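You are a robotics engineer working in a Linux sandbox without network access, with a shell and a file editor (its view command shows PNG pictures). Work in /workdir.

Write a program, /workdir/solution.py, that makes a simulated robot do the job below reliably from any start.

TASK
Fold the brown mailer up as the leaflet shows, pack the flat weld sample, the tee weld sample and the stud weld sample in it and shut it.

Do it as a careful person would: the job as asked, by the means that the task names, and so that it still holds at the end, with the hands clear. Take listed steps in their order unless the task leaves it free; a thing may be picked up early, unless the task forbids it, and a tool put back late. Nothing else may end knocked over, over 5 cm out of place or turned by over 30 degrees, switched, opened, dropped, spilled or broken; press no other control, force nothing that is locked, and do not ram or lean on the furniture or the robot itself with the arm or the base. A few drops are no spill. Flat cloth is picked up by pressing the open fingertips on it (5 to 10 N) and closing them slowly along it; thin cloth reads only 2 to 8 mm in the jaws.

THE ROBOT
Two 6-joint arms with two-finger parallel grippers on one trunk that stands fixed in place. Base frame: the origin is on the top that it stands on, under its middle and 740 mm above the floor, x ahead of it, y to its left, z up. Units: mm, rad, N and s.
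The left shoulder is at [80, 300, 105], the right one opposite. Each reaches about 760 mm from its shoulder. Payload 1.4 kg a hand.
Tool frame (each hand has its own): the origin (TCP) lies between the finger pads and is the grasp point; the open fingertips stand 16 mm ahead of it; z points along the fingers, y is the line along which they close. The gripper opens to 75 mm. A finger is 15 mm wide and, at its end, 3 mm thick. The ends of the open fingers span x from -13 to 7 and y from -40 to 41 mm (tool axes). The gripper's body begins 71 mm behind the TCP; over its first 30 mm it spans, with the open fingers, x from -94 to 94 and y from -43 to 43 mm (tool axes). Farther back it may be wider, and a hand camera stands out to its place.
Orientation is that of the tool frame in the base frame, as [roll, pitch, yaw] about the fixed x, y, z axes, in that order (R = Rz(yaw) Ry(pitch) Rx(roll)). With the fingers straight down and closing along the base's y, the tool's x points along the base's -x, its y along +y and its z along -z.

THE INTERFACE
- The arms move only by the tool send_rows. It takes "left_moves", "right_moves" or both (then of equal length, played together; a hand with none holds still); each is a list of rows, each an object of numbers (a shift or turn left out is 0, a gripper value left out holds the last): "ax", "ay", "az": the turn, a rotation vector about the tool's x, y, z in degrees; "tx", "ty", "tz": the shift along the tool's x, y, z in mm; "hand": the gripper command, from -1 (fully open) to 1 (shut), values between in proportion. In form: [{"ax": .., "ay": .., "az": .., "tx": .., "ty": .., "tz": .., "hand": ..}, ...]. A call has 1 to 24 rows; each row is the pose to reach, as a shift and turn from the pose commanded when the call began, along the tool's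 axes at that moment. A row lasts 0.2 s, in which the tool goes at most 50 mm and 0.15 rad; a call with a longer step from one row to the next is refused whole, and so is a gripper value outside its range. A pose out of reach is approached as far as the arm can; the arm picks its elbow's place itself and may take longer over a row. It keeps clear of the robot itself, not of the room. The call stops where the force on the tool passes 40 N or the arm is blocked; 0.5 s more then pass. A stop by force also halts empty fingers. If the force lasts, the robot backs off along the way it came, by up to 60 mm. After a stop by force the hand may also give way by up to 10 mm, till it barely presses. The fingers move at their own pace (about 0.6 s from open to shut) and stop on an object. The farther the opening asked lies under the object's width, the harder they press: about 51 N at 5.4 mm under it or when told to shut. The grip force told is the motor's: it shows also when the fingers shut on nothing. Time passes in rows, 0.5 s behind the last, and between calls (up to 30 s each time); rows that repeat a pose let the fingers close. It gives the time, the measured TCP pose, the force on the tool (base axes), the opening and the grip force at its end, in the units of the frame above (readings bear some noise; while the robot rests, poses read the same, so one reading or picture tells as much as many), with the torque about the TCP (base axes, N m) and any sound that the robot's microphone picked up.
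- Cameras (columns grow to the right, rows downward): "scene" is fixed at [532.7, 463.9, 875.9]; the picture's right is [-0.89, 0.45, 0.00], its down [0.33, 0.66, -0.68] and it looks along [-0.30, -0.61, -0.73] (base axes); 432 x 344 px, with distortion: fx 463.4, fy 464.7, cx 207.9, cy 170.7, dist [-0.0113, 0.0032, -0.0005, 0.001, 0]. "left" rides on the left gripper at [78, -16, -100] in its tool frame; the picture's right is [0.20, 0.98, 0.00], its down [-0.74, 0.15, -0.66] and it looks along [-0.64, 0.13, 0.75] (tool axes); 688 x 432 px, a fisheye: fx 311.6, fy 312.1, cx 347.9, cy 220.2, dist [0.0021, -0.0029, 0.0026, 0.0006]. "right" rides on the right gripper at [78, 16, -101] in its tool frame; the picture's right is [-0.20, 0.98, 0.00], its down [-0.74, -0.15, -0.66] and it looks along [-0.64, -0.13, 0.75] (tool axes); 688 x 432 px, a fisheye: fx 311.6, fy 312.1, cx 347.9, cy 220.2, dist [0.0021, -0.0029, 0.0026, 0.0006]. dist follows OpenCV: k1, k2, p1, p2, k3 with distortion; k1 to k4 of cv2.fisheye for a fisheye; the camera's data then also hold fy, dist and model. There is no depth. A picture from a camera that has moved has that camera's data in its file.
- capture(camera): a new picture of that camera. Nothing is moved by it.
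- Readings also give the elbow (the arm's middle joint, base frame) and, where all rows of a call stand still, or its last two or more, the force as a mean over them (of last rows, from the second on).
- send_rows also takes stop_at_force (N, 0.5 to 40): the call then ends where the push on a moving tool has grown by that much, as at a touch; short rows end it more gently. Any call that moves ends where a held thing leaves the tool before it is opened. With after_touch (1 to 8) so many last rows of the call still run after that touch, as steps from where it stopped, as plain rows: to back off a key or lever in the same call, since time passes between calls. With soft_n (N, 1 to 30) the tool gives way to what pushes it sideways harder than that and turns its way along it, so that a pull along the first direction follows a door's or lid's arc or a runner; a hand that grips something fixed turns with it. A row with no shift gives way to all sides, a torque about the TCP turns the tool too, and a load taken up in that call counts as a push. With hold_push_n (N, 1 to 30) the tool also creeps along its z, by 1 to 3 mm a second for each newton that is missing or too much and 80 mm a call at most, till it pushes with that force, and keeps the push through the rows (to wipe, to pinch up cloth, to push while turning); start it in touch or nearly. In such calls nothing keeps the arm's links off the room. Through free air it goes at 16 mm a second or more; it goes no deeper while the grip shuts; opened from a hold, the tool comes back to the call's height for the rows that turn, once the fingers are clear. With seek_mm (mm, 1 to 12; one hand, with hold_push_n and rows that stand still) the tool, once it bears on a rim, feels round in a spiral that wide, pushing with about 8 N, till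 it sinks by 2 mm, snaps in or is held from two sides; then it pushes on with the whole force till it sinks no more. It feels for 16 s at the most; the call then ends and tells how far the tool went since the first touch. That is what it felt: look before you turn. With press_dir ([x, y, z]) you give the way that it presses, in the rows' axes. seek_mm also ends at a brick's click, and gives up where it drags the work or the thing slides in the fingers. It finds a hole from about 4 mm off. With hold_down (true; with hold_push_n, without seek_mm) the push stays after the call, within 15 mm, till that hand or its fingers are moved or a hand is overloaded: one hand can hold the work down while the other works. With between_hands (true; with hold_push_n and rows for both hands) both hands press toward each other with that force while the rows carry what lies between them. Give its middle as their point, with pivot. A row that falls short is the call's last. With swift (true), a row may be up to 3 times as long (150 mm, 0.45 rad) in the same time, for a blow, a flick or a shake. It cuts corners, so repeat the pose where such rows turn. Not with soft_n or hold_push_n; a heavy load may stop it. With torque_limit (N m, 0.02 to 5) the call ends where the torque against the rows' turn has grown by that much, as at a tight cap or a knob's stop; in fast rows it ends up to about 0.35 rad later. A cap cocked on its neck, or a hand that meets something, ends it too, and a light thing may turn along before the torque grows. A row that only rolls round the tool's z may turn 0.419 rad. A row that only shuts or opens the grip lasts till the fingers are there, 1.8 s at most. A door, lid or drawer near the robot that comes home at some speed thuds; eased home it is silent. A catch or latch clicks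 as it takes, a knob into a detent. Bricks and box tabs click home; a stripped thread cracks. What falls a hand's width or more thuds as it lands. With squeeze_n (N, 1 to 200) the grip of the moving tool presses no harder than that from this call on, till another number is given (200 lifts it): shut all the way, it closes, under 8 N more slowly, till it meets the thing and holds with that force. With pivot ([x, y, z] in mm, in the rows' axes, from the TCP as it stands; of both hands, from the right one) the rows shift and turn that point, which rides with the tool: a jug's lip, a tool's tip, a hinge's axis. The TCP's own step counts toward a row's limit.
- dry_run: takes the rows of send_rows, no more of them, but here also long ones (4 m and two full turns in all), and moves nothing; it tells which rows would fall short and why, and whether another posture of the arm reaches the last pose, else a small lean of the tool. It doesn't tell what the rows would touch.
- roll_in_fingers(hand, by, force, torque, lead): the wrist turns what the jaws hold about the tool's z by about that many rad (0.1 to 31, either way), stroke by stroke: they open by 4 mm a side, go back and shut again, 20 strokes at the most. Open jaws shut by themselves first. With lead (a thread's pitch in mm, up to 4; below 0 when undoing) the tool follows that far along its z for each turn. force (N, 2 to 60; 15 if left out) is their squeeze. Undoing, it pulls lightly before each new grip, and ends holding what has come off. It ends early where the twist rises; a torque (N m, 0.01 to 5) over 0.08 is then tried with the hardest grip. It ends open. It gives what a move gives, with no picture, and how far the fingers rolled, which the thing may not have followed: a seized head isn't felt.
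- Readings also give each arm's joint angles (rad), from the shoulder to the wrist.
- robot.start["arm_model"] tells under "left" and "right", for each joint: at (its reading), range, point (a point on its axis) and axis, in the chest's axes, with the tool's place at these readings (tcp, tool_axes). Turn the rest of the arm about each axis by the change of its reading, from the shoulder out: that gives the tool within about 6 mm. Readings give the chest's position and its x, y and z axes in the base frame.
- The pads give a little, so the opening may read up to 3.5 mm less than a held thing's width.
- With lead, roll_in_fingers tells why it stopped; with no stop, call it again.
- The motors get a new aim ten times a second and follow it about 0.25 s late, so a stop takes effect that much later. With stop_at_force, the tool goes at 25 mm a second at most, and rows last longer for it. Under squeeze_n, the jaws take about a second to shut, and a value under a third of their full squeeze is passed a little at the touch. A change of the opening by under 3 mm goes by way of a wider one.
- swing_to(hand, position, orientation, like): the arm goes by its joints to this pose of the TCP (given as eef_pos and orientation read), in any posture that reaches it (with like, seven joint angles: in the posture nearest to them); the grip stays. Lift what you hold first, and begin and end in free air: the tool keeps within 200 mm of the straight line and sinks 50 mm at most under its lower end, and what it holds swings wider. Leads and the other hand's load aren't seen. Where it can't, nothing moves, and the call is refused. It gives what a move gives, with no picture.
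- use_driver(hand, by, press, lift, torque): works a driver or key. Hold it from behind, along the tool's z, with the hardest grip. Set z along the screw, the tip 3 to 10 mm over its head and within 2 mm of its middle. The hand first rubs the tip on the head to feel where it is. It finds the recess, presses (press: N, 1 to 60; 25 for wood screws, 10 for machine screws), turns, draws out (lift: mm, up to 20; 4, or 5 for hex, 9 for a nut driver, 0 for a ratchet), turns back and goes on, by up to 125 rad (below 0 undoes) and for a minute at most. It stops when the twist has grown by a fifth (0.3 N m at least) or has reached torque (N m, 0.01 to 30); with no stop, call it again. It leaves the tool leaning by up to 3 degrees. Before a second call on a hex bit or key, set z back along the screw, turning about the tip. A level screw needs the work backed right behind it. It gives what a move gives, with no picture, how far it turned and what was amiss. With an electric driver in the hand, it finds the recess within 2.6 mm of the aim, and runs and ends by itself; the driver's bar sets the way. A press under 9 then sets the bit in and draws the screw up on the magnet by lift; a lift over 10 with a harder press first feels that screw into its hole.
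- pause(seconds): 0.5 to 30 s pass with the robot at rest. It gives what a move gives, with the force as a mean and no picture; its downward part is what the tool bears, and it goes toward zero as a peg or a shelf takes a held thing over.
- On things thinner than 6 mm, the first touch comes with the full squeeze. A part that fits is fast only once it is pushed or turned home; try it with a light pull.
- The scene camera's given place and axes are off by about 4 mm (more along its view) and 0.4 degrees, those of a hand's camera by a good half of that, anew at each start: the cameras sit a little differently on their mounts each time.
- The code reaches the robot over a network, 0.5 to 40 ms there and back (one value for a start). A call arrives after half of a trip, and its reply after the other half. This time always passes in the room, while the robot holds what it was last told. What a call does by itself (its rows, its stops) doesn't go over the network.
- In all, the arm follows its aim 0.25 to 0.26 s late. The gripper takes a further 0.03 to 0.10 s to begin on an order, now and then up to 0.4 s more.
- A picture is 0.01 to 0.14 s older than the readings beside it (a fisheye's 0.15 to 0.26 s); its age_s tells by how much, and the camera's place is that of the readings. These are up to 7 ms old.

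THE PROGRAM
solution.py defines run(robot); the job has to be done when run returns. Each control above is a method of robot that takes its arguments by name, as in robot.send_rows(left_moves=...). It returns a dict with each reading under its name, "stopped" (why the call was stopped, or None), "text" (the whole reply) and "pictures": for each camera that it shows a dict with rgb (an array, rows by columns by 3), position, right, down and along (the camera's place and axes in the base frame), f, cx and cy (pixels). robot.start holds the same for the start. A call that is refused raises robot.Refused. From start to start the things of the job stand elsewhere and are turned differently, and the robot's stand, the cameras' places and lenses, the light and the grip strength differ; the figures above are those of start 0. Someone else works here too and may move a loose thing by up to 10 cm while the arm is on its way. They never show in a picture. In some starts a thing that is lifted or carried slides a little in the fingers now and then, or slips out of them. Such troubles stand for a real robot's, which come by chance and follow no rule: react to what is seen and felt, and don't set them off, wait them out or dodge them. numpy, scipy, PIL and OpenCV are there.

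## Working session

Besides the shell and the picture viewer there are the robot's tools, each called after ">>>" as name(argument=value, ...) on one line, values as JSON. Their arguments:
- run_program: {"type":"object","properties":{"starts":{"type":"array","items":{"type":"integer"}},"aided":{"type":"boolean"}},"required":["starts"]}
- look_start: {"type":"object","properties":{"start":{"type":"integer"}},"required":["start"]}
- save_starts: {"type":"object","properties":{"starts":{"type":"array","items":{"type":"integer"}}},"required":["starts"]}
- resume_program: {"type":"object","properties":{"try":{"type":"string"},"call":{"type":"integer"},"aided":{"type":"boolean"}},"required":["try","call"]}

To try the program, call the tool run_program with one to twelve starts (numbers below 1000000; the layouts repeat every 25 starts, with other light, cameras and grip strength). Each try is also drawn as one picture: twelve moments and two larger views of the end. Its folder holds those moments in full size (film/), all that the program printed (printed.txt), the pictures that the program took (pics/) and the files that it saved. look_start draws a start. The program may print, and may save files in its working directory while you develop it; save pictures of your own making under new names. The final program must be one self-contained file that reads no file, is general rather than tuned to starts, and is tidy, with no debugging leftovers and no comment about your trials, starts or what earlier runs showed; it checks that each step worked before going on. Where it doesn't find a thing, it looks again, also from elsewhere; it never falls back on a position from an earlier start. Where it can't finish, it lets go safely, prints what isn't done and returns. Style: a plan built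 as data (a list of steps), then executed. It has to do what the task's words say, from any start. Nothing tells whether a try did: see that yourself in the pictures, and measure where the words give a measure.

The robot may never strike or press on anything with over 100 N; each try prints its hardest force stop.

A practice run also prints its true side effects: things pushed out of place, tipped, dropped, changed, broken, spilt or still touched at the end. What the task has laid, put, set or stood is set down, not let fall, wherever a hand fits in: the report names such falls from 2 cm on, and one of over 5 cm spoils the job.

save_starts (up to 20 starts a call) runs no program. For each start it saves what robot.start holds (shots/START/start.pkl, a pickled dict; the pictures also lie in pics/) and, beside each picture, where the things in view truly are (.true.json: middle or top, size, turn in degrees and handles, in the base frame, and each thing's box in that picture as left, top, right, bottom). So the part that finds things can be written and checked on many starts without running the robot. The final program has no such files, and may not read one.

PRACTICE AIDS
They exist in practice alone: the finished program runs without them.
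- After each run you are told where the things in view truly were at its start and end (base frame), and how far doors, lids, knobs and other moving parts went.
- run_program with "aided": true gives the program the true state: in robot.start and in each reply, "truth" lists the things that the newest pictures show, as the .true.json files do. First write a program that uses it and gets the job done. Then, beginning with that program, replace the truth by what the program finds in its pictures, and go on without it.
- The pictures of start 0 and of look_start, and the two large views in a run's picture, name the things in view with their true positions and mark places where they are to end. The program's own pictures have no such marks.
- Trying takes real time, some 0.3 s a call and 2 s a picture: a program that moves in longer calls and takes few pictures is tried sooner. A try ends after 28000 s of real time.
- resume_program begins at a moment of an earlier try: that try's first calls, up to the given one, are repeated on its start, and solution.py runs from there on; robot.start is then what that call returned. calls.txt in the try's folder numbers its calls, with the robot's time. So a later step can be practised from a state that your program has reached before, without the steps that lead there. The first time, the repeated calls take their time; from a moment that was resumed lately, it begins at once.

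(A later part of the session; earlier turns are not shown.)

>>> run_program(starts=[0,1,3,7,11,12], aided=true)

```text
start 0: the program ran to its end; ended at 142 s after 86 calls; force stops 0; side effects: none; picture: runs/061_start0/film.png
truly, at the start (base frame, mm): brown mailer middle [191.0, -166.0, 2.0], turned 71.0 degrees; flat weld sample middle [189.0, 89.0, 9.0], turned 157.0 degrees; brown mailer inside top [187.0, -164.0, 3.0], turned 71.0 degrees; tee weld sample middle [8.0, 102.0, 9.0], turned 55.0 degrees; stud weld sample middle [315.0, 6.0, 11.0], turned 55.0 degrees; brown mailer left front ear middle [233.0, -293.0, 2.0], turned to 0.0 degrees (shut 90.0, open 0.0); brown mailer front wall middle [268.0, -192.0, 2.0], turned to 0.0 degrees (shut 90.0, open 0.0); brown mailer right front ear middle [301.0, -90.0, 2.0], turned to 0.0 degrees (shut 90.0, open 0.0); brown mailer left outer wall middle [153.0, -279.0, 2.0], turned to 0.0 degrees (shut 90.0, open 0.0); brown mailer left wall top middle [142.0, -311.0, 2.0], turned to -0.0 degrees (shut 90.0, open 0.0); brown mailer left inner wall middle [132.0, -342.0, 2.0], turned to -0.0 degrees (shut 90.0, open 0.0); brown mailer right outer wall middle [229.0, -53.0, 2.0], turned to -0.0 degrees (shut 90.0, open 0.0); brown mailer right wall top middle [240.0, -21.0, 2.0], turned to -0.0 degrees (shut 90.0, open 0.0); brown mailer right inner wall middle [250.0, 10.0, 2.0], turned to 0.0 degrees (shut 90.0, open 0.0); brown mailer left back ear middle [80.0, -242.0, 2.0], turned to 0.0 degrees (shut 90.0, open 0.0); brown mailer back wall middle [113.0, -140.0, 2.0], turned to -0.0 degrees (shut 90.0, open 0.0)
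truly, at the end (base frame, mm): brown mailer middle [191.0, -166.0, 2.0], turned 71.0 degrees; flat weld sample middle [289.0, 280.0, 9.0], turned 175.0 degrees; brown mailer inside top [187.0, -164.0, 3.0], turned 71.0 degrees; tee weld sample middle [8.0, 102.0, 9.0], turned 55.0 degrees; stud weld sample middle [315.0, 6.0, 11.0], turned 55.0 degrees; brown mailer back wall middle [113.0, -140.0, 2.0], turned to -0.0 degrees (shut 90.0, open 0.0); brown mailer right outer wall middle [229.0, -53.0, 2.0], turned to -0.0 degrees (shut 90.0, open 0.0); brown mailer right back ear middle [149.0, -38.0, 2.0], turned to -0.0 degrees (shut 90.0, open 0.0); brown mailer right wall top middle [240.0, -21.0, 2.0], turned to -0.0 degrees (shut 90.0, open 0.0); brown mailer front wall middle [268.0, -192.0, 2.0], turned to 0.0 degrees (shut 90.0, open 0.0); brown mailer right front ear middle [301.0, -90.0, 2.0], turned to 0.0 degrees (shut 90.0, open 0.0); brown mailer lid middle [37.0, -114.0, 2.0], turned to -0.0 degrees (shut 90.0, open 0.0); brown mailer right inner wall middle [250.0, 10.0, 2.0], turned to 0.0 degrees (shut 90.0, open 0.0); brown mailer right lid wing middle [68.0, -20.0, 2.0], turned to 0.0 degrees (shut 90.0, open 0.0); brown mailer left back ear middle [80.0, -242.0, 2.0], turned to 0.0 degrees (shut 90.0, open 0.0); brown mailer left outer wall middle [153.0, -279.0, 2.0], turned to 0.0 degrees (shut 90.0, open 0.0)
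truly, parts that move: brown mailer left front ear turns from 90 (shut) to 0 (open) degrees: 0 at the start, 0 to 0 on the way, 0 at the end; brown mailer front wall turns from 90 (shut) to 0 (open) degrees: 0 at the start, 0 to 0 on the way, 0 at the end; brown mailer right front ear turns from 90 (shut) to 0 (open) degrees: 0 at the start, 0 to 0 on the way, 0 at the end; brown mailer left outer wall turns from 90 (shut) to 0 (open) degrees: 0 at the start, 0 to 0 on the way, 0 at the end; brown mailer left wall top turns from 90 (shut) to 0 (open) degrees: -0 at the start, -0 to -0 on the way, -0 at the end; brown mailer left inner wall turns from 90 (shut) to 0 (open) degrees: -0 at the start, -0 to -0 on the way, -0 at the end; brown mailer right outer wall turns from 90 (shut) to 0 (open) degrees: -0 at the start, -0 to -0 on the way, -0 at the end; brown mailer right wall top turns from 90 (shut) to 0 (open) degrees: -0 at the start, -0 to -0 on the way, -0 at the end

start 1: the program ran to its end; ended at 1291 s after 697 calls; force stops 0; side effects: none; picture: runs/061_start1/film.png
truly, at the start (base frame, mm): brown mailer middle [223.0, -222.0, 2.0], turned 63.0 degrees; flat weld sample middle [294.0, 95.0, 9.0], turned -63.0 degrees; brown mailer inside top [219.0, -220.0, 3.0], turned 63.0 degrees; tee weld sample middle [208.0, 31.0, 9.0], turned 153.0 degrees; stud weld sample middle [87.0, -75.0, 14.0], turned 94.0 degrees; brown mailer front wall middle [296.0, -258.0, 2.0], turned to -0.0 degrees (shut 90.0, open 0.0); brown mailer right front ear middle [343.0, -162.0, 2.0], turned to -0.0 degrees (shut 90.0, open 0.0); brown mailer left front ear middle [247.0, -354.0, 2.0], turned to -0.0 degrees (shut 90.0, open 0.0);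 brown mailer right outer wall middle [276.0, -115.0, 2.0], turned to 0.0 degrees (shut 90.0, open 0.0); brown mailer left outer wall middle [170.0, -328.0, 2.0], turned to -0.0 degrees (shut 90.0, open 0.0); brown mailer right wall top middle [291.0, -85.0, 2.0], turned to -0.0 degrees (shut 90.0, open 0.0); brown mailer left wall top middle [154.0, -359.0, 2.0], turned to -0.0 degrees (shut 90.0, open 0.0); brown mailer right inner wall middle [306.0, -56.0, 2.0], turned to -0.0 degrees (shut 90.0, open 0.0); brown mailer back wall middle [149.0, -185.0, 2.0], turned to -0.0 degrees (shut 90.0, open 0.0); brown mailer left inner wall middle [140.0, -388.0, 2.0], turned to -0.0 degrees (shut 90.0, open 0.0); brown mailer right back ear middle [199.0, -90.0, 2.0], turned to 0.0 degrees (shut 90.0, open 0.0)
truly, at the end (base frame, mm): brown mailer middle [183.0, 55.0, 38.0], turned -133.0 degrees; brown mailer inside top [186.0, 52.0, 36.0], turned -133.0 degrees; tee weld sample middle [278.0, -455.0, 9.0], turned 56.0 degrees; stud weld sample middle [57.0, -531.0, 11.0], turned -90.0 degrees; brown mailer front wall middle [170.0, 66.0, 97.0], turned to 85.6 degrees (shut 90.0, open 0.0); brown mailer right front ear middle [125.0, -7.0, 82.0], turned to 90.2 degrees (shut 90.0, open 0.0); brown mailer right back ear middle [172.0, -54.0, 25.0], turned to 85.7 degrees (shut 90.0, open 0.0); brown mailer back wall middle [232.0, 9.0, 2.0], turned to 44.6 degrees (shut 90.0, open 0.0); brown mailer left inner wall middle [285.0, 100.0, 83.0], turned to 64.8 degrees (shut 90.0, open 0.0); brown mailer lid middle [291.0, -46.0, 2.0], turned to 0.0 degrees (shut 90.0, open 0.0); brown mailer left front ear middle [240.0, 118.0, 81.0], turned to 89.4 degrees (shut 90.0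, open 0.0); brown mailer right lid wing middle [224.0, -119.0, 2.0], turned to 1.0 degrees (shut 90.0, open 0.0); brown mailer left back ear middle [292.0, 75.0, 24.0], turned to 79.3 degrees (shut 90.0, open 0.0); brown mailer right outer wall middle [102.0, -33.0, 38.0], turned to 0.7 degrees (shut 90.0, open 0.0); brown mailer left outer wall middle [269.0, 124.0, 53.0], turned to 46.5 degrees (shut 90.0, open 0.0); brown mailer left wall top middle [296.0, 127.0, 72.0], turned to 44.9 degrees (shut 90.0, open 0.0)
truly, parts that move: brown mailer front wall turns from 90 (shut) to 0 (open) degrees: -0 at the start, -0 to 147.8 on the way, 85.6 at the end; brown mailer right front ear turns from 90 (shut) to 0 (open) degrees: -0 at the start, -27.3 to 152.3 on the way, 90.2 at the end; brown mailer left front ear turns from 90 (shut) to 0 (open) degrees: -0 at the start, -27.3 to 153.3 on the way, 89.4 at the end; brown mailer right outer wall turns from 90 (shut) to 0 (open) degrees: 0 at the start, -0.2 to 1.3 on the way, 0.7 at the end; brown mailer left outer wall turns from 90 (shut) to 0 (open) degrees: -0 at the start, -0.7 to 90.5 on the way, 46.5 at the end; brown mailer right wall top turns from 90 (shut) to 0 (open) degrees: -0 at the start, -0.9 to 1.8 on the way, 0.7 at the end; brown mailer left wall top turns from 90 (shut) to 0 (open) degrees: -0 at the start, -2.3 to 77.4 on the way, 44.9 at the end; brown mailer right inner wall turns from 90 (shut) to 0 (open) degrees: -0 at the start, -0 to 100 on the way, 46.5 at the end

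start 3: the program ran to its end; ended at 1885 s after 1047 calls; force stops 2, the hardest at 44 N; side effects: none; picture: runs/061_start3/film.png
truly, at the start (base frame, mm): brown mailer middle [223.0, -50.0, 2.0], turned 75.0 degrees; flat weld sample middle [326.0, 233.0, 9.0], turned 83.0 degrees; brown mailer inside top [219.0, -49.0, 3.0], turned 75.0 degrees; tee weld sample middle [134.0, 122.0, 9.0], turned -169.0 degrees; stud weld sample middle [-3.0, 135.0, 11.0], turned 159.0 degrees; brown mailer left front ear middle [274.0, -174.0, 2.0], turned to -0.0 degrees (shut 90.0, open 0.0); brown mailer right inner wall middle [271.0, 130.0, 2.0], turned to -0.0 degrees (shut 90.0, open 0.0); brown mailer right wall top middle [262.0, 98.0, 2.0], turned to -0.0 degrees (shut 90.0, open 0.0); brown mailer left inner wall middle [176.0, -229.0, 2.0], turned to -0.0 degrees (shut 90.0, open 0.0); brown mailer left wall top middle [184.0, -198.0, 2.0], turned to -0.0 degrees (shut 90.0, open 0.0); brown mailer left outer wall middle [193.0, -165.0, 2.0], turned to -0.0 degrees (shut 90.0, open 0.0); brown mailer front wall middle [302.0, -71.0, 2.0], turned to 0.0 degrees (shut 90.0, open 0.0); brown mailer right front ear middle [328.0, 34.0, 2.0], turned to -0.0 degrees (shut 90.0, open 0.0); brown mailer right outer wall middle [253.0, 65.0, 2.0], turned to -0.0 degrees (shut 90.0, open 0.0); brown mailer right back ear middle [173.0, 75.0, 2.0], turned to 0.0 degrees (shut 90.0, open 0.0); brown mailer left back ear middle [118.0, -133.0, 2.0], turned to 0.0 degrees (shut 90.0, open 0.0)
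truly, at the end (base frame, mm): brown mailer middle [184.0, 54.0, 1.0], turned -83.0 degrees; flat weld sample middle [215.0, 60.0, 12.0], turned 99.0 degrees; brown mailer inside top [188.0, 55.0, 3.0], turned -83.0 degrees; stud weld sample middle [177.0, 62.0, 13.0], turned -81.0 degrees; brown mailer right lid wing middle [208.0, -18.0, 94.0], turned to 94.7 degrees (shut 90.0, open 0.0); brown mailer right wall top middle [195.0, -30.0, 63.0], turned to 86.2 degrees (shut 90.0, open 0.0); brown mailer right outer wall middle [195.0, -33.0, 32.0], turned to 89.5 degrees (shut 90.0, open 0.0); brown mailer tuck flap middle [167.0, 52.0, 141.0], turned to 75.5 degrees (shut 90.0, open 0.0); brown mailer lid middle [218.0, 59.0, 105.0], turned to 37.1 degrees (shut 90.0, open 0.0); brown mailer front wall middle [133.0, 48.0, 32.0], turned to 89.6 degrees (shut 90.0, open 0.0); brown mailer back wall middle [239.0, 61.0, 32.0], turned to 83.1 degrees (shut 90.0, open 0.0); brown mailer left lid wing middle [189.0, 131.0, 94.0], turned to 93.1 degrees (shut 90.0, open 0.0); brown mailer left back ear middle [206.0, 143.0, 33.0], turned to 89.4 degrees (shut 90.0, open 0.0); brown mailer left wall top middle [174.0, 139.0, 63.0], turned to 82.6 degrees (shut 90.0, open 0.0); brown mailer left outer wall middle [173.0, 142.0, 32.0], turned to 89.6 degrees (shut 90.0, open 0.0); brown mailer left inner wall middle [174.0, 135.0, 34.0], turned to 96.7 degrees (shut 90.0, open 0.0)
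truly, parts that move: brown mailer left front ear turns from 90 (shut) to 0 (open) degrees: -0 at the start, -27.8 to 153.4 on the way, 89.4 at the end; brown mailer right inner wall turns from 90 (shut) to 0 (open) degrees: -0 at the start, -0 to 106.1 on the way, 93.1 at the end; brown mailer right wall top turns from 90 (shut) to 0 (open) degrees: -0 at the start, -2.8 to 88.5 on the way, 86.2 at the end; brown mailer left inner wall turns from 90 (shut) to 0 (open) degrees: -0 at the start, -0.1 to 105.3 on the way, 96.7 at the end; brown mailer left wall top turns from 90 (shut) to 0 (open) degrees: -0 at the start, -3.3 to 85.4 on the way, 82.6 at the end; brown mailer left outer wall turns from 90 (shut) to 0 (open) degrees: -0 at the start, -1.9 to 90.5 on the way, 89.6 at the end; brown mailer front wall turns from 90 (shut) to 0 (open) degrees: 0 at the start, 0 to 148.6 on the way, 89.6 at the end; brown mailer right front ear turns from 90 (shut) to 0 (open) degrees: -0 at the start, -27.8 to 152.2 on the way, 89.4 at the end

start 7: the program ran to its end; ended at 1204 s after 611 calls; force stops 0; side effects: none; picture: runs/061_start7/film.png
truly, at the start (base frame, mm): brown mailer middle [179.0, 184.0, 2.0], turned 84.0 degrees; flat weld sample middle [72.0, 652.0, 9.0], turned 50.0 degrees; brown mailer inside top [175.0, 185.0, 3.0], turned 84.0 degrees; tee weld sample middle [169.0, 505.0, 9.0], turned -8.0 degrees; stud weld sample middle [65.0, 526.0, 11.0], turned 175.0 degrees; brown mailer right front ear middle [271.0, 282.0, 2.0], turned to -0.0 degrees (shut 90.0, open 0.0); brown mailer front wall middle [260.0, 175.0, 2.0], turned to 0.0 degrees (shut 90.0, open 0.0); brown mailer right outer wall middle [192.0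, 303.0, 2.0], turned to -0.0 degrees (shut 90.0, open 0.0); brown mailer right wall top middle [195.0, 336.0, 2.0], turned to -0.0 degrees (shut 90.0, open 0.0); brown mailer right inner wall middle [199.0, 369.0, 2.0], turned to -0.0 degrees (shut 90.0, open 0.0); brown mailer left front ear middle [247.0, 69.0, 2.0], turned to -0.0 degrees (shut 90.0, open 0.0); brown mailer right back ear middle [110.0, 300.0, 2.0], turned to 0.0 degrees (shut 90.0, open 0.0); brown mailer back wall middle [97.0, 193.0, 2.0], turned to -0.0 degrees (shut 90.0, open 0.0); brown mailer left outer wall middle [166.0, 66.0, 2.0], turned to -0.0 degrees (shut 90.0, open 0.0); brown mailer left wall top middle [162.0, 32.0, 2.0], turned to -0.0 degrees (shut 90.0, open 0.0); brown mailer right lid wing middle [28.0, 301.0, 2.0], turned to 0.0 degrees (shut 90.0, open 0.0)
truly, at the end (base frame, mm): brown mailer middle [493.0, -111.0, -651.0], turned -84.0 degrees; flat weld sample middle [72.0, 652.0, 9.0], turned 50.0 degrees; brown mailer inside top [488.0, -112.0, -651.0], turned -84.0 degrees; tee weld sample middle [169.0, 505.0, 9.0], turned -8.0 degrees; stud weld sample middle [65.0, 526.0, 11.0], turned 175.0 degrees; mailer leaflet middle [-244.0, 132.0, 133.0], turned 105.0 degrees
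truly, parts that move: brown mailer right front ear turns from 90 (shut) to 0 (open) degrees: -0 at the start, -26.3 to 152.3 on the way, 88.8 at the end; brown mailer front wall turns from 90 (shut) to 0 (open) degrees: 0 at the start, 0 to 147.5 on the way, 87.8 at the end; brown mailer right outer wall turns from 90 (shut) to 0 (open) degrees: -0 at the start, -0.2 to 3.1 on the way, 0.6 at the end; brown mailer right wall top turns from 90 (shut) to 0 (open) degrees: -0 at the start, -1.1 to 0.9 on the way, 0.8 at the end; brown mailer right inner wall turns from 90 (shut) to 0 (open) degrees: -0 at the start, -0.1 to 79.3 on the way, 42.6 at the end; brown mailer left front ear turns from 90 (shut) to 0 (open) degrees: -0 at the start, -26.3 to 152.7 on the way, 89.3 at the end; brown mailer right back ear turns from 90 (shut) to 0 (open) degrees: 0 at the start, 0 to 150.8 on the way, 78.6 at the end; brown mailer back wall turns from 90 (shut) to 0 (open) degrees: -0 at the start, -0.3 to 92.6 on the way, 44.6 at the end

start 11: the program ran to its end; ended at 1034 s after 601 calls; force stops 0; side effects: post box left front ear is still touched; post box right back ear is still touched; post box left back ear is still touched; picture: runs/061_start11/film.png
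truly, at the start (base frame, mm): brown mailer middle [199.0, -210.0, 2.0], turned 92.0 degrees; flat weld sample middle [139.0, 166.0, 9.0], turned -70.0 degrees; brown mailer inside top [195.0, -210.0, 3.0], turned 92.0 degrees; tee weld sample middle [262.0, 158.0, 9.0], turned 128.0 degrees; stud weld sample middle [-3.0, 146.0, 11.0], turned -93.0 degrees; brown mailer left front ear middle [284.0, -314.0, 2.0], turned to -0.0 degrees (shut 90.0, open 0.0); brown mailer front wall middle [281.0, -207.0, 2.0], turned to 0.0 degrees (shut 90.0, open 0.0); brown mailer left outer wall middle [204.0, -329.0, 2.0], turned to -0.0 degrees (shut 90.0, open 0.0); brown mailer left wall top middle [206.0, -363.0, 2.0], turned to -0.0 degrees (shut 90.0, open 0.0); brown mailer left inner wall middle [207.0, -396.0, 2.0], turned to -0.0 degrees (shut 90.0, open 0.0); brown mailer right front ear middle [275.0, -99.0, 2.0], turned to -0.0 degrees (shut 90.0, open 0.0); brown mailer left back ear middle [123.0, -321.0, 2.0], turned to 0.0 degrees (shut 90.0, open 0.0); brown mailer right outer wall middle [194.0, -91.0, 2.0], turned to -0.0 degrees (shut 90.0, open 0.0); brown mailer back wall middle [117.0, -214.0, 2.0], turned to -0.0 degrees (shut 90.0, open 0.0); brown mailer left lid wing middle [41.0, -316.0, 2.0], turned to 0.0 degrees (shut 90.0, open 0.0); brown mailer lid middle [37.0, -217.0, 2.0], turned to -0.0 degrees (shut 90.0, open 0.0)
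truly, at the end (base frame, mm): brown mailer middle [272.0, -15.0, 3.0], turned -135.0 degrees; flat weld sample middle [177.0, -544.0, 9.0], turned 115.0 degrees; brown mailer inside top [275.0, -18.0, 5.0], turned -135.0 degrees; brown mailer right back ear middle [228.0, -102.0, 31.0], turned to 71.9 degrees (shut 90.0, open 0.0); brown mailer left front ear middle [311.0, 68.0, 36.0], turned to 87.2 degrees (shut 90.0, open 0.0); brown mailer left outer wall middle [356.0, 68.0, 13.0], turned to 13.8 degrees (shut 90.0, open 0.0); brown mailer left back ear middle [356.0, 26.0, 34.0], turned to 80.2 degrees (shut 90.0, open 0.0); brown mailer right outer wall middle [188.0, -99.0, 2.0], turned to 1.9 degrees (shut 90.0, open 0.0); brown mailer right front ear middle [190.0, -53.0, 32.0], turned to 90.7 degrees (shut 90.0, open 0.0); brown mailer left inner wall middle [366.0, 78.0, 52.0], turned to 47.7 degrees (shut 90.0, open 0.0); brown mailer left wall top middle [378.0, 89.0, 24.0], turned to 62.6 degrees (shut 90.0, open 0.0); brown mailer right wall top middle [164.0, -122.0, 2.0], turned to 0.7 degrees (shut 90.0, open 0.0); brown mailer right lid wing middle [238.0, -124.0, 112.0], turned to -1.4 degrees (shut 90.0, open 0.0); brown mailer right inner wall middle [145.0, -141.0, 21.0], turned to 38.4 degrees (shut 90.0, open 0.0); brown mailer front wall middle [234.0, 23.0, 33.0], turned to 85.4 degrees (shut 90.0, open 0.0); brown mailer back wall middle [309.0, -52.0, 34.0], turned to 89.3 degrees (shut 90.0, open 0.0)
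truly, parts that move: brown mailer left front ear turns from 90 (shut) to 0 (open) degrees: -0 at the start, -27.8 to 152.6 on the way, 87.2 at the end; brown mailer front wall turns from 90 (shut) to 0 (open) degrees: 0 at the start, 0 to 148 on the way, 85.4 at the end; brown mailer left outer wall turns from 90 (shut) to 0 (open) degrees: -0 at the start, -2.2 to 90.4 on the way, 13.8 at the end; brown mailer left wall top turns from 90 (shut) to 0 (open) degrees: -0 at the start, -3 to 114.8 on the way, 62.6 at the end; brown mailer left inner wall turns from 90 (shut) to 0 (open) degrees: -0 at the start, -0.1 to 91 on the way, 47.7 at the end; brown mailer right front ear turns from 90 (shut) to 0 (open) degrees: -0 at the start, -27.8 to 152.5 on the way, 90.7 at the end; brown mailer left back ear turns from 90 (shut) to 0 (open) degrees: 0 at the start, 0 to 150.8 on the way, 80.2 at the end; brown mailer right outer wall turns from 90 (shut) to 0 (open) degrees: -0 at the start, -0.2 to 4.1 on the way, 1.9 at the end

start 12: the program ran to its end; ended at 419 s after 258 calls; force stops 0; side effects: post stud is still touched; picture: runs/061_start12/film.png
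truly, at the start (base frame, mm): brown mailer middle [176.0, -178.0, 2.0], turned 82.0 degrees; flat weld sample middle [379.0, -15.0, 9.0], turned 112.0 degrees; brown mailer inside top [172.0, -178.0, 3.0], turned 82.0 degrees; tee weld sample middle [337.0, 97.0, 9.0], turned -83.0 degrees; stud weld sample middle [108.0, 84.0, 11.0], turned -141.0 degrees; brown mailer left front ear middle [241.0, -296.0, 2.0], turned to -0.0 degrees (shut 90.0, open 0.0); brown mailer front wall middle [256.0, -189.0, 2.0], turned to 0.0 degrees (shut 90.0, open 0.0); brown mailer left outer wall middle [159.0, -296.0, 2.0], turned to -0.0 degrees (shut 90.0, open 0.0); brown mailer left wall top middle [155.0, -330.0, 2.0], turned to -0.0 degrees (shut 90.0, open 0.0); brown mailer right front ear middle [270.0, -83.0, 2.0], turned to -0.0 degrees (shut 90.0, open 0.0); brown mailer left inner wall middle [150.0, -362.0, 2.0], turned to -0.0 degrees (shut 90.0, open 0.0); brown mailer right outer wall middle [192.0, -60.0, 2.0], turned to -0.0 degrees (shut 90.0, open 0.0); brown mailer left back ear middle [81.0, -274.0, 2.0], turned to 0.0 degrees (shut 90.0, open 0.0); brown mailer back wall middle [94.0, -167.0, 2.0], turned to -0.0 degrees (shut 90.0, open 0.0); brown mailer right wall top middle [196.0, -27.0, 2.0], turned to -0.0 degrees (shut 90.0, open 0.0); brown mailer right inner wall middle [201.0, 6.0, 2.0], turned to -0.0 degrees (shut 90.0, open 0.0)
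truly, at the end (base frame, mm): brown mailer middle [176.0, -178.0, 2.0], turned 82.0 degrees; flat weld sample middle [324.0, 397.0, 9.0], turned -160.0 degrees; brown mailer inside top [172.0, -178.0, 3.0], turned 82.0 degrees; stud weld sample middle [109.0, 81.0, 11.0], turned -144.0 degrees; brown mailer right inner wall middle [201.0, 6.0, 2.0], turned to -0.0 degrees (shut 90.0, open 0.0); brown mailer right wall top middle [196.0, -27.0, 2.0], turned to -0.0 degrees (shut 90.0, open 0.0); brown mailer right back ear middle [110.0, -61.0, 2.0], turned to 0.0 degrees (shut 90.0, open 0.0); brown mailer right lid wing middle [28.0, -58.0, 2.0], turned to 0.0 degrees (shut 90.0, open 0.0); brown mailer right outer wall middle [192.0, -60.0, 2.0], turned to -0.0 degrees (shut 90.0, open 0.0); brown mailer right front ear middle [270.0, -83.0, 2.0], turned to -0.0 degrees (shut 90.0, open 0.0); brown mailer front wall middle [256.0, -189.0, 2.0], turned to 0.0 degrees (shut 90.0, open 0.0); brown mailer back wall middle [94.0, -167.0, 2.0], turned to -0.0 degrees (shut 90.0, open 0.0); brown mailer left front ear middle [241.0, -296.0, 2.0], turned to -0.0 degrees (shut 90.0, open 0.0); brown mailer lid middle [15.0, -156.0, 2.0], turned to -0.0 degrees (shut 90.0, open 0.0); brown mailer left outer wall middle [159.0, -296.0, 2.0], turned to -0.0 degrees (shut 90.0, open 0.0); brown mailer left back ear middle [81.0, -274.0, 2.0], turned to 0.0 degrees (shut 90.0, open 0.0)
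truly, parts that move: brown mailer left front ear turns from 90 (shut) to 0 (open) degrees: -0 at the start, -0 to -0 on the way, -0 at the end; brown mailer front wall turns from 90 (shut) to 0 (open) degrees: 0 at the start, 0 to 0 on the way, 0 at the end; brown mailer left outer wall turns from 90 (shut) to 0 (open) degrees: -0 at the start, -0 to -0 on the way, -0 at the end; brown mailer left wall top turns from 90 (shut) to 0 (open) degrees: -0 at the start, -0 to -0 on the way, -0 at the end; brown mailer right front ear turns from 90 (shut) to 0 (open) degrees: -0 at the start, -0 to -0 on the way, -0 at the end; brown mailer left inner wall turns from 90 (shut) to 0 (open) degrees: -0 at the start, -0 to -0 on the way, -0 at the end; brown mailer right outer wall turns from 90 (shut) to 0 (open) degrees: -0 at the start, -0 to -0 on the way, -0 at the end; brown mailer left back ear turns from 90 (shut) to 0 (open) degrees: 0 at the start, 0 to 0 on the way, 0 at the end
```

```bash
cd /workdir; for d in runs/061_*; do echo "--- $d"; grep -E "^==|TROUB|Trying|STOP|FAILED|GAP|click|heard" $d/log.txt | sed 's/  */ /g' | awk '/^==/{printf "[%s:%s %s] ",$3,$2,$NF; n=1; next} {if(n)print ""; n=0; print substr($0,1,130)}' | head -42; echo; done
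```

```text
--- runs/061_start0
[0:2 t=1] [1:11 t=18] [2:25 t=45] [3:50 t=85] 
Trying to clear the tee sample away: neither arm has room for this step.
TROUBLE recover
[recovered:66 t=109] 
Trying to clear the tee sample away: neither arm has room for this step.
TROUBLE recover
[recovered:76 t=126] 
Trying to clear the tee sample away: neither arm has room for this step.
TROUBLE recover
[recovered:86 t=142] 
Trying to clear the tee sample away: neither arm has room for this step.
[GAVE:86 t=142] 
--- runs/061_start1
[0:2 t=1] [1:11 t=16] [2:24 t=40] 
49 l 529,162,48 e -197,-77,1 F 2,6,-1 w0.0 flat:302,90,9/-62/t0 STOP stopped in row 4 (left hand): the held thing left the tool; t
Trying to clear the flat sample away: the flat sample isn't in the left hand.
TROUBLE recover
[recovered:64 t=102] [3:91 t=141] [4:111 t=169] 
Trying to clear the stud sample away: the stud sample isn't in the left hand.
TROUBLE recover
[recovered:135 t=197] [5:166 t=242] [6:210 t=337] [7:210 t=337] [8:255 t=414] [9:287 t=477] [10:370 t=637] 
426 l -75,83,23 e -12,-4,2 F -1,0,0 w50.2 M277,10,94 be-=90 STOP row 1 (row 1: the arm can't take that pose from this posture; sho
[11:430 t=754] [12:459 t=810] [13:484 t=857] 
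576 look l FAILED 56/350 d 24,-35,-4 back ear+:78/86 top-:78/59 inner-:102/89 t28z49
579 look l FAILED 26/328 d 78,-51,-3 front:88/86 back ear+:78/86 back ear-:90/79 outer-:90/52 top-:78/43 inner-:102/65 t51z42
581 look s FAILED 127/271 d 78,-51,-3 front:88/86 back ear+:78/86 back ear-:90/79 outer-:90/52 top-:78/43 inner-:102/65 t51z42
Trying to fold the back wall and one side: the mailer isn't where it was.
TROUBLE recover
583 look s FAILED 137/277 d 78,-51,-3 front:88/86 back ear+:78/86 back ear-:90/79 outer-:90/52 top-:78/43 inner-:102/65 t51z42
588 look l FAILED 66/367 d 78,-51,-3 front:88/86 back:83/51 back ear+:78/86 back ear-:90/79 outer-:90/52 top-:78/43 inner-:102/65 
591 look l FAILED 44/281 d 78,-51,-3 front:88/86 back:83/51 back ear+:78/86 back ear-:90/79 outer-:90/52 top-:78/43 inner-:102/65 
594 look l FAILED 84/291 d 78,-51,-3 front:88/86 back:83/51 back ear+:78/86 back ear-:90/79 outer-:90/52 top-:78/43 inner-:102/65 
597 look l FAILED 130/376 d 73,-47,-3 front:88/86 back:83/58 back ear+:78/86 back ear-:90/79 outer-:90/47 top-:78/46 inner-:102/68
601 look r FAILED 23/121 d 77,-68,5 front:88/86 back:83/51 back ear+:78/86 back ear-:90/79 outer-:90/41 top-:78/43 inner-:102/65 t
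604 look r FAILED 94/388 d 77,-68,5 front:88/86 back:83/51 back ear+:78/86 inner-:102/65 t51z42
[recovered:604 t=1067] 
618 look l FAILED 5/38 d 78,-69,5 front:88/86 back:83/49 back ear-:90/79 outer-:90/46 top-:88/45 inner-:92/65 t49z41
621 look l FAILED 38/153 d 78,-69,5 front:88/86 back:83/49 back ear+:78/86 back ear-:90/79 outer-:90/46 top-:88/45 inner-:92/65 t4
625 look l FAILED 10/75 d 113,-93,0 front:88/86 back:96/49 back ear+:79/86 back ear-:90/79 outer-:66/46 top-:88/45 inner-:92/65 t4
Trying to fold the back wall and one side: the mailer isn't where it was.
TROUBLE recover
627 look s FAILED 94/178 d 113,-93,0 front:88/86 back:96/49 back ear+:79/86 back ear-:90/79 outer-:66/46 top-:88/45 inner-:92/65 t
630 look l FAILED 98/358 d 113,-93,0 front:88/86 back:96/49 back ear+:79/86 back ear-:90/79 outer-:66/46 top-:88/45 inner-:92/65 t
633 look l FAILED 68/161 d 113,-93,0 front:88/86 back:96/49 back ear+:79/86 back ear-:90/79 outer-:66/46 inner-:92/65 t49z41
636 look l FAILED 57/351 d 114,-99,0 front:88/86 back:96/45 back ear+:79/86 back ear-:90/79 outer-:66/46 top-:88/45 inner-:92/65 t
639 look l FAILED 55/245 d 114,-99,0 front:88/86 back:96/45 back ear+:79/86 back ear-:90/79 outer-:66/46 top-:88/45 inner-:92/65 t
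643 look r FAILED 44/266 d 114,-99,0 back:96/45 back ear+:79/86 outer-:66/46 top-:88/45 t45z38
646 look r FAILED 79/285 d 114,-99,0 back:96/45 back ear+:79/86 outer-:66/46 top-:88/45 inner-:92/65 t45z38
649 look r FAILED 79/240 d 114,-99,0 back:96/45 back ear+:79/86 outer-:66/46 top-:88/45 t45z38
652 look r FAILED 61/439 d 114,-99,0 front:88/86 back:96/45 back ear+:79/86 outer-:66/46 top-:88/45 t45z38
[recovered:652 t=1164] 
656 look l FAILED 51/313 d 114,-99,0 front:88/86 back:96/45 back ear+:79/86 back ear-:90/79 outer-:66/46 inner-:92/65 t45z38
659 look l FAILED 11/412 d 114,-99,0 front:88/86 back:96/45 back ear+:79/86 back ear-:90/79 outer-:66/46 top-:88/45 inner-:92/65 t
661 look s FAILED 142/286 d 114,-99,0 front:88/86 back:96/45 back ear+:79/86 back ear-:90/79 outer-:66/46 top-:88/45 inner-:92/65 
Trying to fold the back wall and one side: the mailer isn't where it was.

--- runs/061_start11
[0:2 t=1] [1:11 t=17] [2:25 t=42] 
35 r 381,45,7 e -4,2,13 F 0,0,3 w64.0 STOP row 2 (row 2: the arm would meet the robot's body; short by 4.0 mm and 0.0 rad)
[3:51 t=86] [4:76 t=126] [5:83 t=136] [6:127 t=227] [7:157 t=284] [8:190 t=345] [9:224 t=406] [10:270 t=498] [11:327 t=614] [12:355 t=668] [13:381 t=716] 
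424 look l FAILED 173/346 d -4,1,1 outer+:0/3 top+:-4/1 inner+:44/38 top-:-2/1 inner-:42/38 t2z4
445 look l FAILED 258/411 d -4,-2,-1 back:87/90 back ear+:80/76 outer+:0/4 top+:-5/1 inner+:44/38 front ear-:94/91 top-:-2/1 inner
464 look l FAILED 53/278 d 7,3,-6 back:87/91 top+:-4/1 inner+:45/38 top-:46/1 inner-:33/29 t2z4
467 look l FAILED 25/276 d 7,3,-6 back:87/91 top+:-4/1 inner+:45/38 inner-:33/29 t2z4
Trying to fold the back wall and one side: the side hasn't rolled in.
TROUBLE recover
[recovered:499 t=890] 
Trying to fold the back wall and one side: the side hasn't rolled in.
TROUBLE recover
[recovered:536 t=941] 
Trying to fold the back wall and one side: the side hasn't rolled in.
TROUBLE recover
[recovered:583 t=1006] 
Trying to fold the back wall and one side: the side hasn't rolled in.
[GAVE:601 t=1034] 
--- runs/061_start12
[0:2 t=1] [1:11 t=17] [2:25 t=45] 
Trying to clear the flat sample away: the flat sample isn't in the left hand.
TROUBLE recover
[recovered:44 t=73] [3:77 t=124] [4:96 t=150] 
Trying to clear the stud sample away: the stud sample isn't in the left hand.
TROUBLE recover
[recovered:119 t=185] 
Trying to clear the stud sample away: the stud sample isn't in the left hand.
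TROUBLE recover
[recovered:180 t=287] 
Trying to clear the stud sample away: the stud sample isn't in the left hand.
TROUBLE recover
[recovered:214 t=342] 
Trying to clear the stud sample away: the stud sample isn't in the left hand.
[GAVE:258 t=419] 
--- runs/061_start3
[0:2 t=1] [1:14 t=20] [2:28 t=44] [3:55 t=90] [4:75 t=123] 
Trying to clear the stud sample away: the stud sample isn't in the right hand.
TROUBLE recover
[recovered:97 t=157] 
Trying to clear the stud sample away: the stud sample isn't in the right hand.
TROUBLE recover
[recovered:129 t=205] [5:181 t=294] [6:238 t=404] [7:238 t=404] 
260 l 189,31,1 e 2,3,2 F 0,3,18 w67.8 STOP stopped in row 4 (left hand): the force on the tool passed its limit at 42 N (the readi
[8:285 t=490] 
317 l -182,34,21 e 7,7,0 F 7,1,10 w51.6 M250,20,91 inner-=58 STOP stopped in row 8 (left hand): the force on the tool passed its l
[9:357 t=616] [10:425 t=749] [11:472 t=844] [12:498 t=897] [13:521 t=942] 
 [('heard', 'click')]
[14:628 t=1107] 
 [('heard', 'click')]
[15:709 t=1230] [16:747 t=1294] [17:775 t=1331] [18:799 t=1364] 
829 look s FAILED 125/270 d -24,-3,-2 tuck:77/71 top-:88/84 
[19:829 t=1430] [20:884 t=1555] 
Trying to fold the second wing: the wing doesn't stay in.
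TROUBLE recover
[recovered:952 t=1696] [21:979 t=1751] 
1015 look r FAILED 70/144 d 15,7,1 front:87/90 lid:70/39 top+:89/86 top-:89/83 
1018 look r FAILED 128/263 d 15,7,1 front:87/90 lid:70/37 tuck:85/76 top+:89/86 top-:89/83 
1022 look r FAILED 104/205 d 2,0,-1 back:92/89 lid:84/37 tuck:86/76 top+:89/86 top-:89/83 
Trying to shut the lid: the mailer isn't where it was.
TROUBLE recover
1028 look l FAILED 97/226 d 1,1,0 back:92/89 lid:84/49 tuck:88/75 top+:89/86 top-:89/83 
1031 look l FAILED 121/274 d -8,15,-7 back:92/83 lid:84/46 tuck:88/79 top+:89/86 top-:89/83 tee@40,-13,12/-90/t0 stud@-20,-8,13/1/
1034 look l FAILED 81/207 d -8,15,-7 back:92/83 lid:84/37 tuck:88/76 top+:89/86 top-:89/83 flat@-11,30,12/-179/t0
1037 look l FAILED 171/257 d -8,15,-7 back:92/83 lid:84/37 tuck:88/76 top+:89/86 top-:89/83 
1041 look r FAILED 121/256 d 45,-63,10 back:92/83 lid:84/41 tuck:88/76 top+:89/86 top-:89/83 flat@-2,32,12/-178/t0 tee@52,-9,12/-8
1044 look r FAILED 68/172 d 45,-63,10 back:92/83 lid:84/37 tuck:88/76 top+:89/86 top-:89/83 
[recovered:1047 t=1885] [22:1047 t=1885] 
--- runs/061_start7
[0:2 t=1] [1:17 t=25] [2:27 t=46] 
Trying to clear the flat sample away: the flat sample isn't to be seen.
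TROUBLE recover
[recovered:82 t=141] [3:110 t=193] [4:110 t=193] [5:110 t=193] [6:154 t=284] [7:182 t=335] [8:214 t=396] [9:246 t=454] 
291 r 73,82,23 e 13,-2,2 F -2,-1,0 w49.6 M278,0,94 be+=90 STOP row 1 (row 1: the arm can't take that pose from this posture; short
[10:295 t=558] [11:371 t=699] [12:396 t=751] [13:418 t=795] 
Trying to fold the back wall and one side: the side hasn't rolled in.
TROUBLE recover
507 look s FAILED 102/177 d -2,3,-2 top+:-3/1 inner+:46/43 top-:47/53 inner-:38/34 t8z9
 [('heard', 'thud')]
513 look l FAILED 3/185 d -229,92,-43 t156z-651
516 look l FAILED 44/335 d -229,92,-43 t156z-651
519 look l FAILED 50/333 d -229,92,-43 t156z-651
522 look l FAILED 65/344 d -229,92,-43 t156z-651
526 look r FAILED 12/443 d -229,92,-43 t156z-651
529 look r FAILED 22/281 d -229,92,-43 t156z-651
532 look r FAILED 51/329 d -229,92,-43 t156z-651
[recovered:532 t=992] 
536 look r FAILED 52/223 d -229,92,-43 t156z-651
539 look r FAILED 29/294 d -229,92,-43 t156z-651
541 look s FAILED 128/427 d -229,92,-43 t156z-651
Trying to fold the back wall and one side: the mailer isn't where it was.
TROUBLE recover
543 look s FAILED 93/310 d -229,92,-43 t156z-651
548 look l FAILED 57/352 d -229,92,-43 t156z-651
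551 look l FAILED 34/392 d -229,92,-43 t156z-651
554 look l FAILED 27/356 d -229,92,-43 t156z-651
557 look l FAILED 20/416 d -229,92,-43 t156z-651
561 look r FAILED 21/366 d -229,92,-43 t156z-651
564 look r FAILED 23/339 d -229,92,-43 t156z-651
567 look r FAILED 39/433 d -229,92,-43 t156z-651
[recovered:567 t=1081] 
571 look r FAILED 32/268 d -229,92,-43 t156z-651
574 look r FAILED 71/343 d -229,92,-43 t156z-651
576 look s FAILED 91/361 d -229,92,-43 t156z-651
Trying to fold the back wall and one side: the mailer isn't where it was.
TROUBLE recover
578 look s FAILED 172/468 d -229,92,-43 t156z-651
583 look l FAILED 54/348 d -229,92,-43 t156z-651
586 look l FAILED 57/352 d -229,92,-43 t156z-651
589 look l FAILED 34/347 d -229,92,-43 t156z-651
592 look l FAILED 81/358 d -229,92,-43 t156z-651
```

```bash
cd /workdir; for d in runs/061_*; do echo $d $(stat -c '%y' $d/pics/$(ls $d/pics | head -1) | cut -c12-19) $(stat -c '%y' $d/log.txt | cut -c12-19) $(stat -c '%y' $d/film.png | cut -c12-19) $(ls $d/pics/*.png | wc -l); done; ps aux --sort=-%cpu | head -5 | cut -c1-150; free -g | head -2; ls runs/061_start3; head -5 runs/061_start3/calls.txt
```

```text
runs/061_start0 00:00:00 23:50:56 00:00:00 25
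runs/061_start1 00:00:00 00:19:46 00:00:00 108
runs/061_start11 00:00:00 00:14:28 00:00:00 74
runs/061_start12 00:00:00 23:57:15 00:00:00 59
runs/061_start3 00:00:00 00:36:59 00:00:00 136
runs/061_start7 00:00:00 00:18:43 00:00:00 109
USER       PID %CPU %MEM    VSZ   RSS TTY      STAT START   TIME COMMAND
root     11372  0.4  0.0      0     0 ?        I    Dec23   0:13 [kdamond.0]
root         1  0.2  0.3  67488 14040 ?        S<Ll Dec23   2:00 /process_api --firecracker-init --addr 0.0.0.0:2024 --max-ws-buffer-size 32768 --bloc
root     11579  0.0  0.0      0     0 ?        I    00:20   0:00 [kworker/1:2-events]
               total        used        free      shared  buff/cache   available
Mem:               3           0           3           0           0           3
calls.txt
film
film.png
log.txt
marks.pkl
pics
printed.txt
shots.pkl
solution.py
1 1.1 s pause
2 1.1 s capture
3 4.4 s send_rows
4 5.4 s pause
5 5.4 s capture
```

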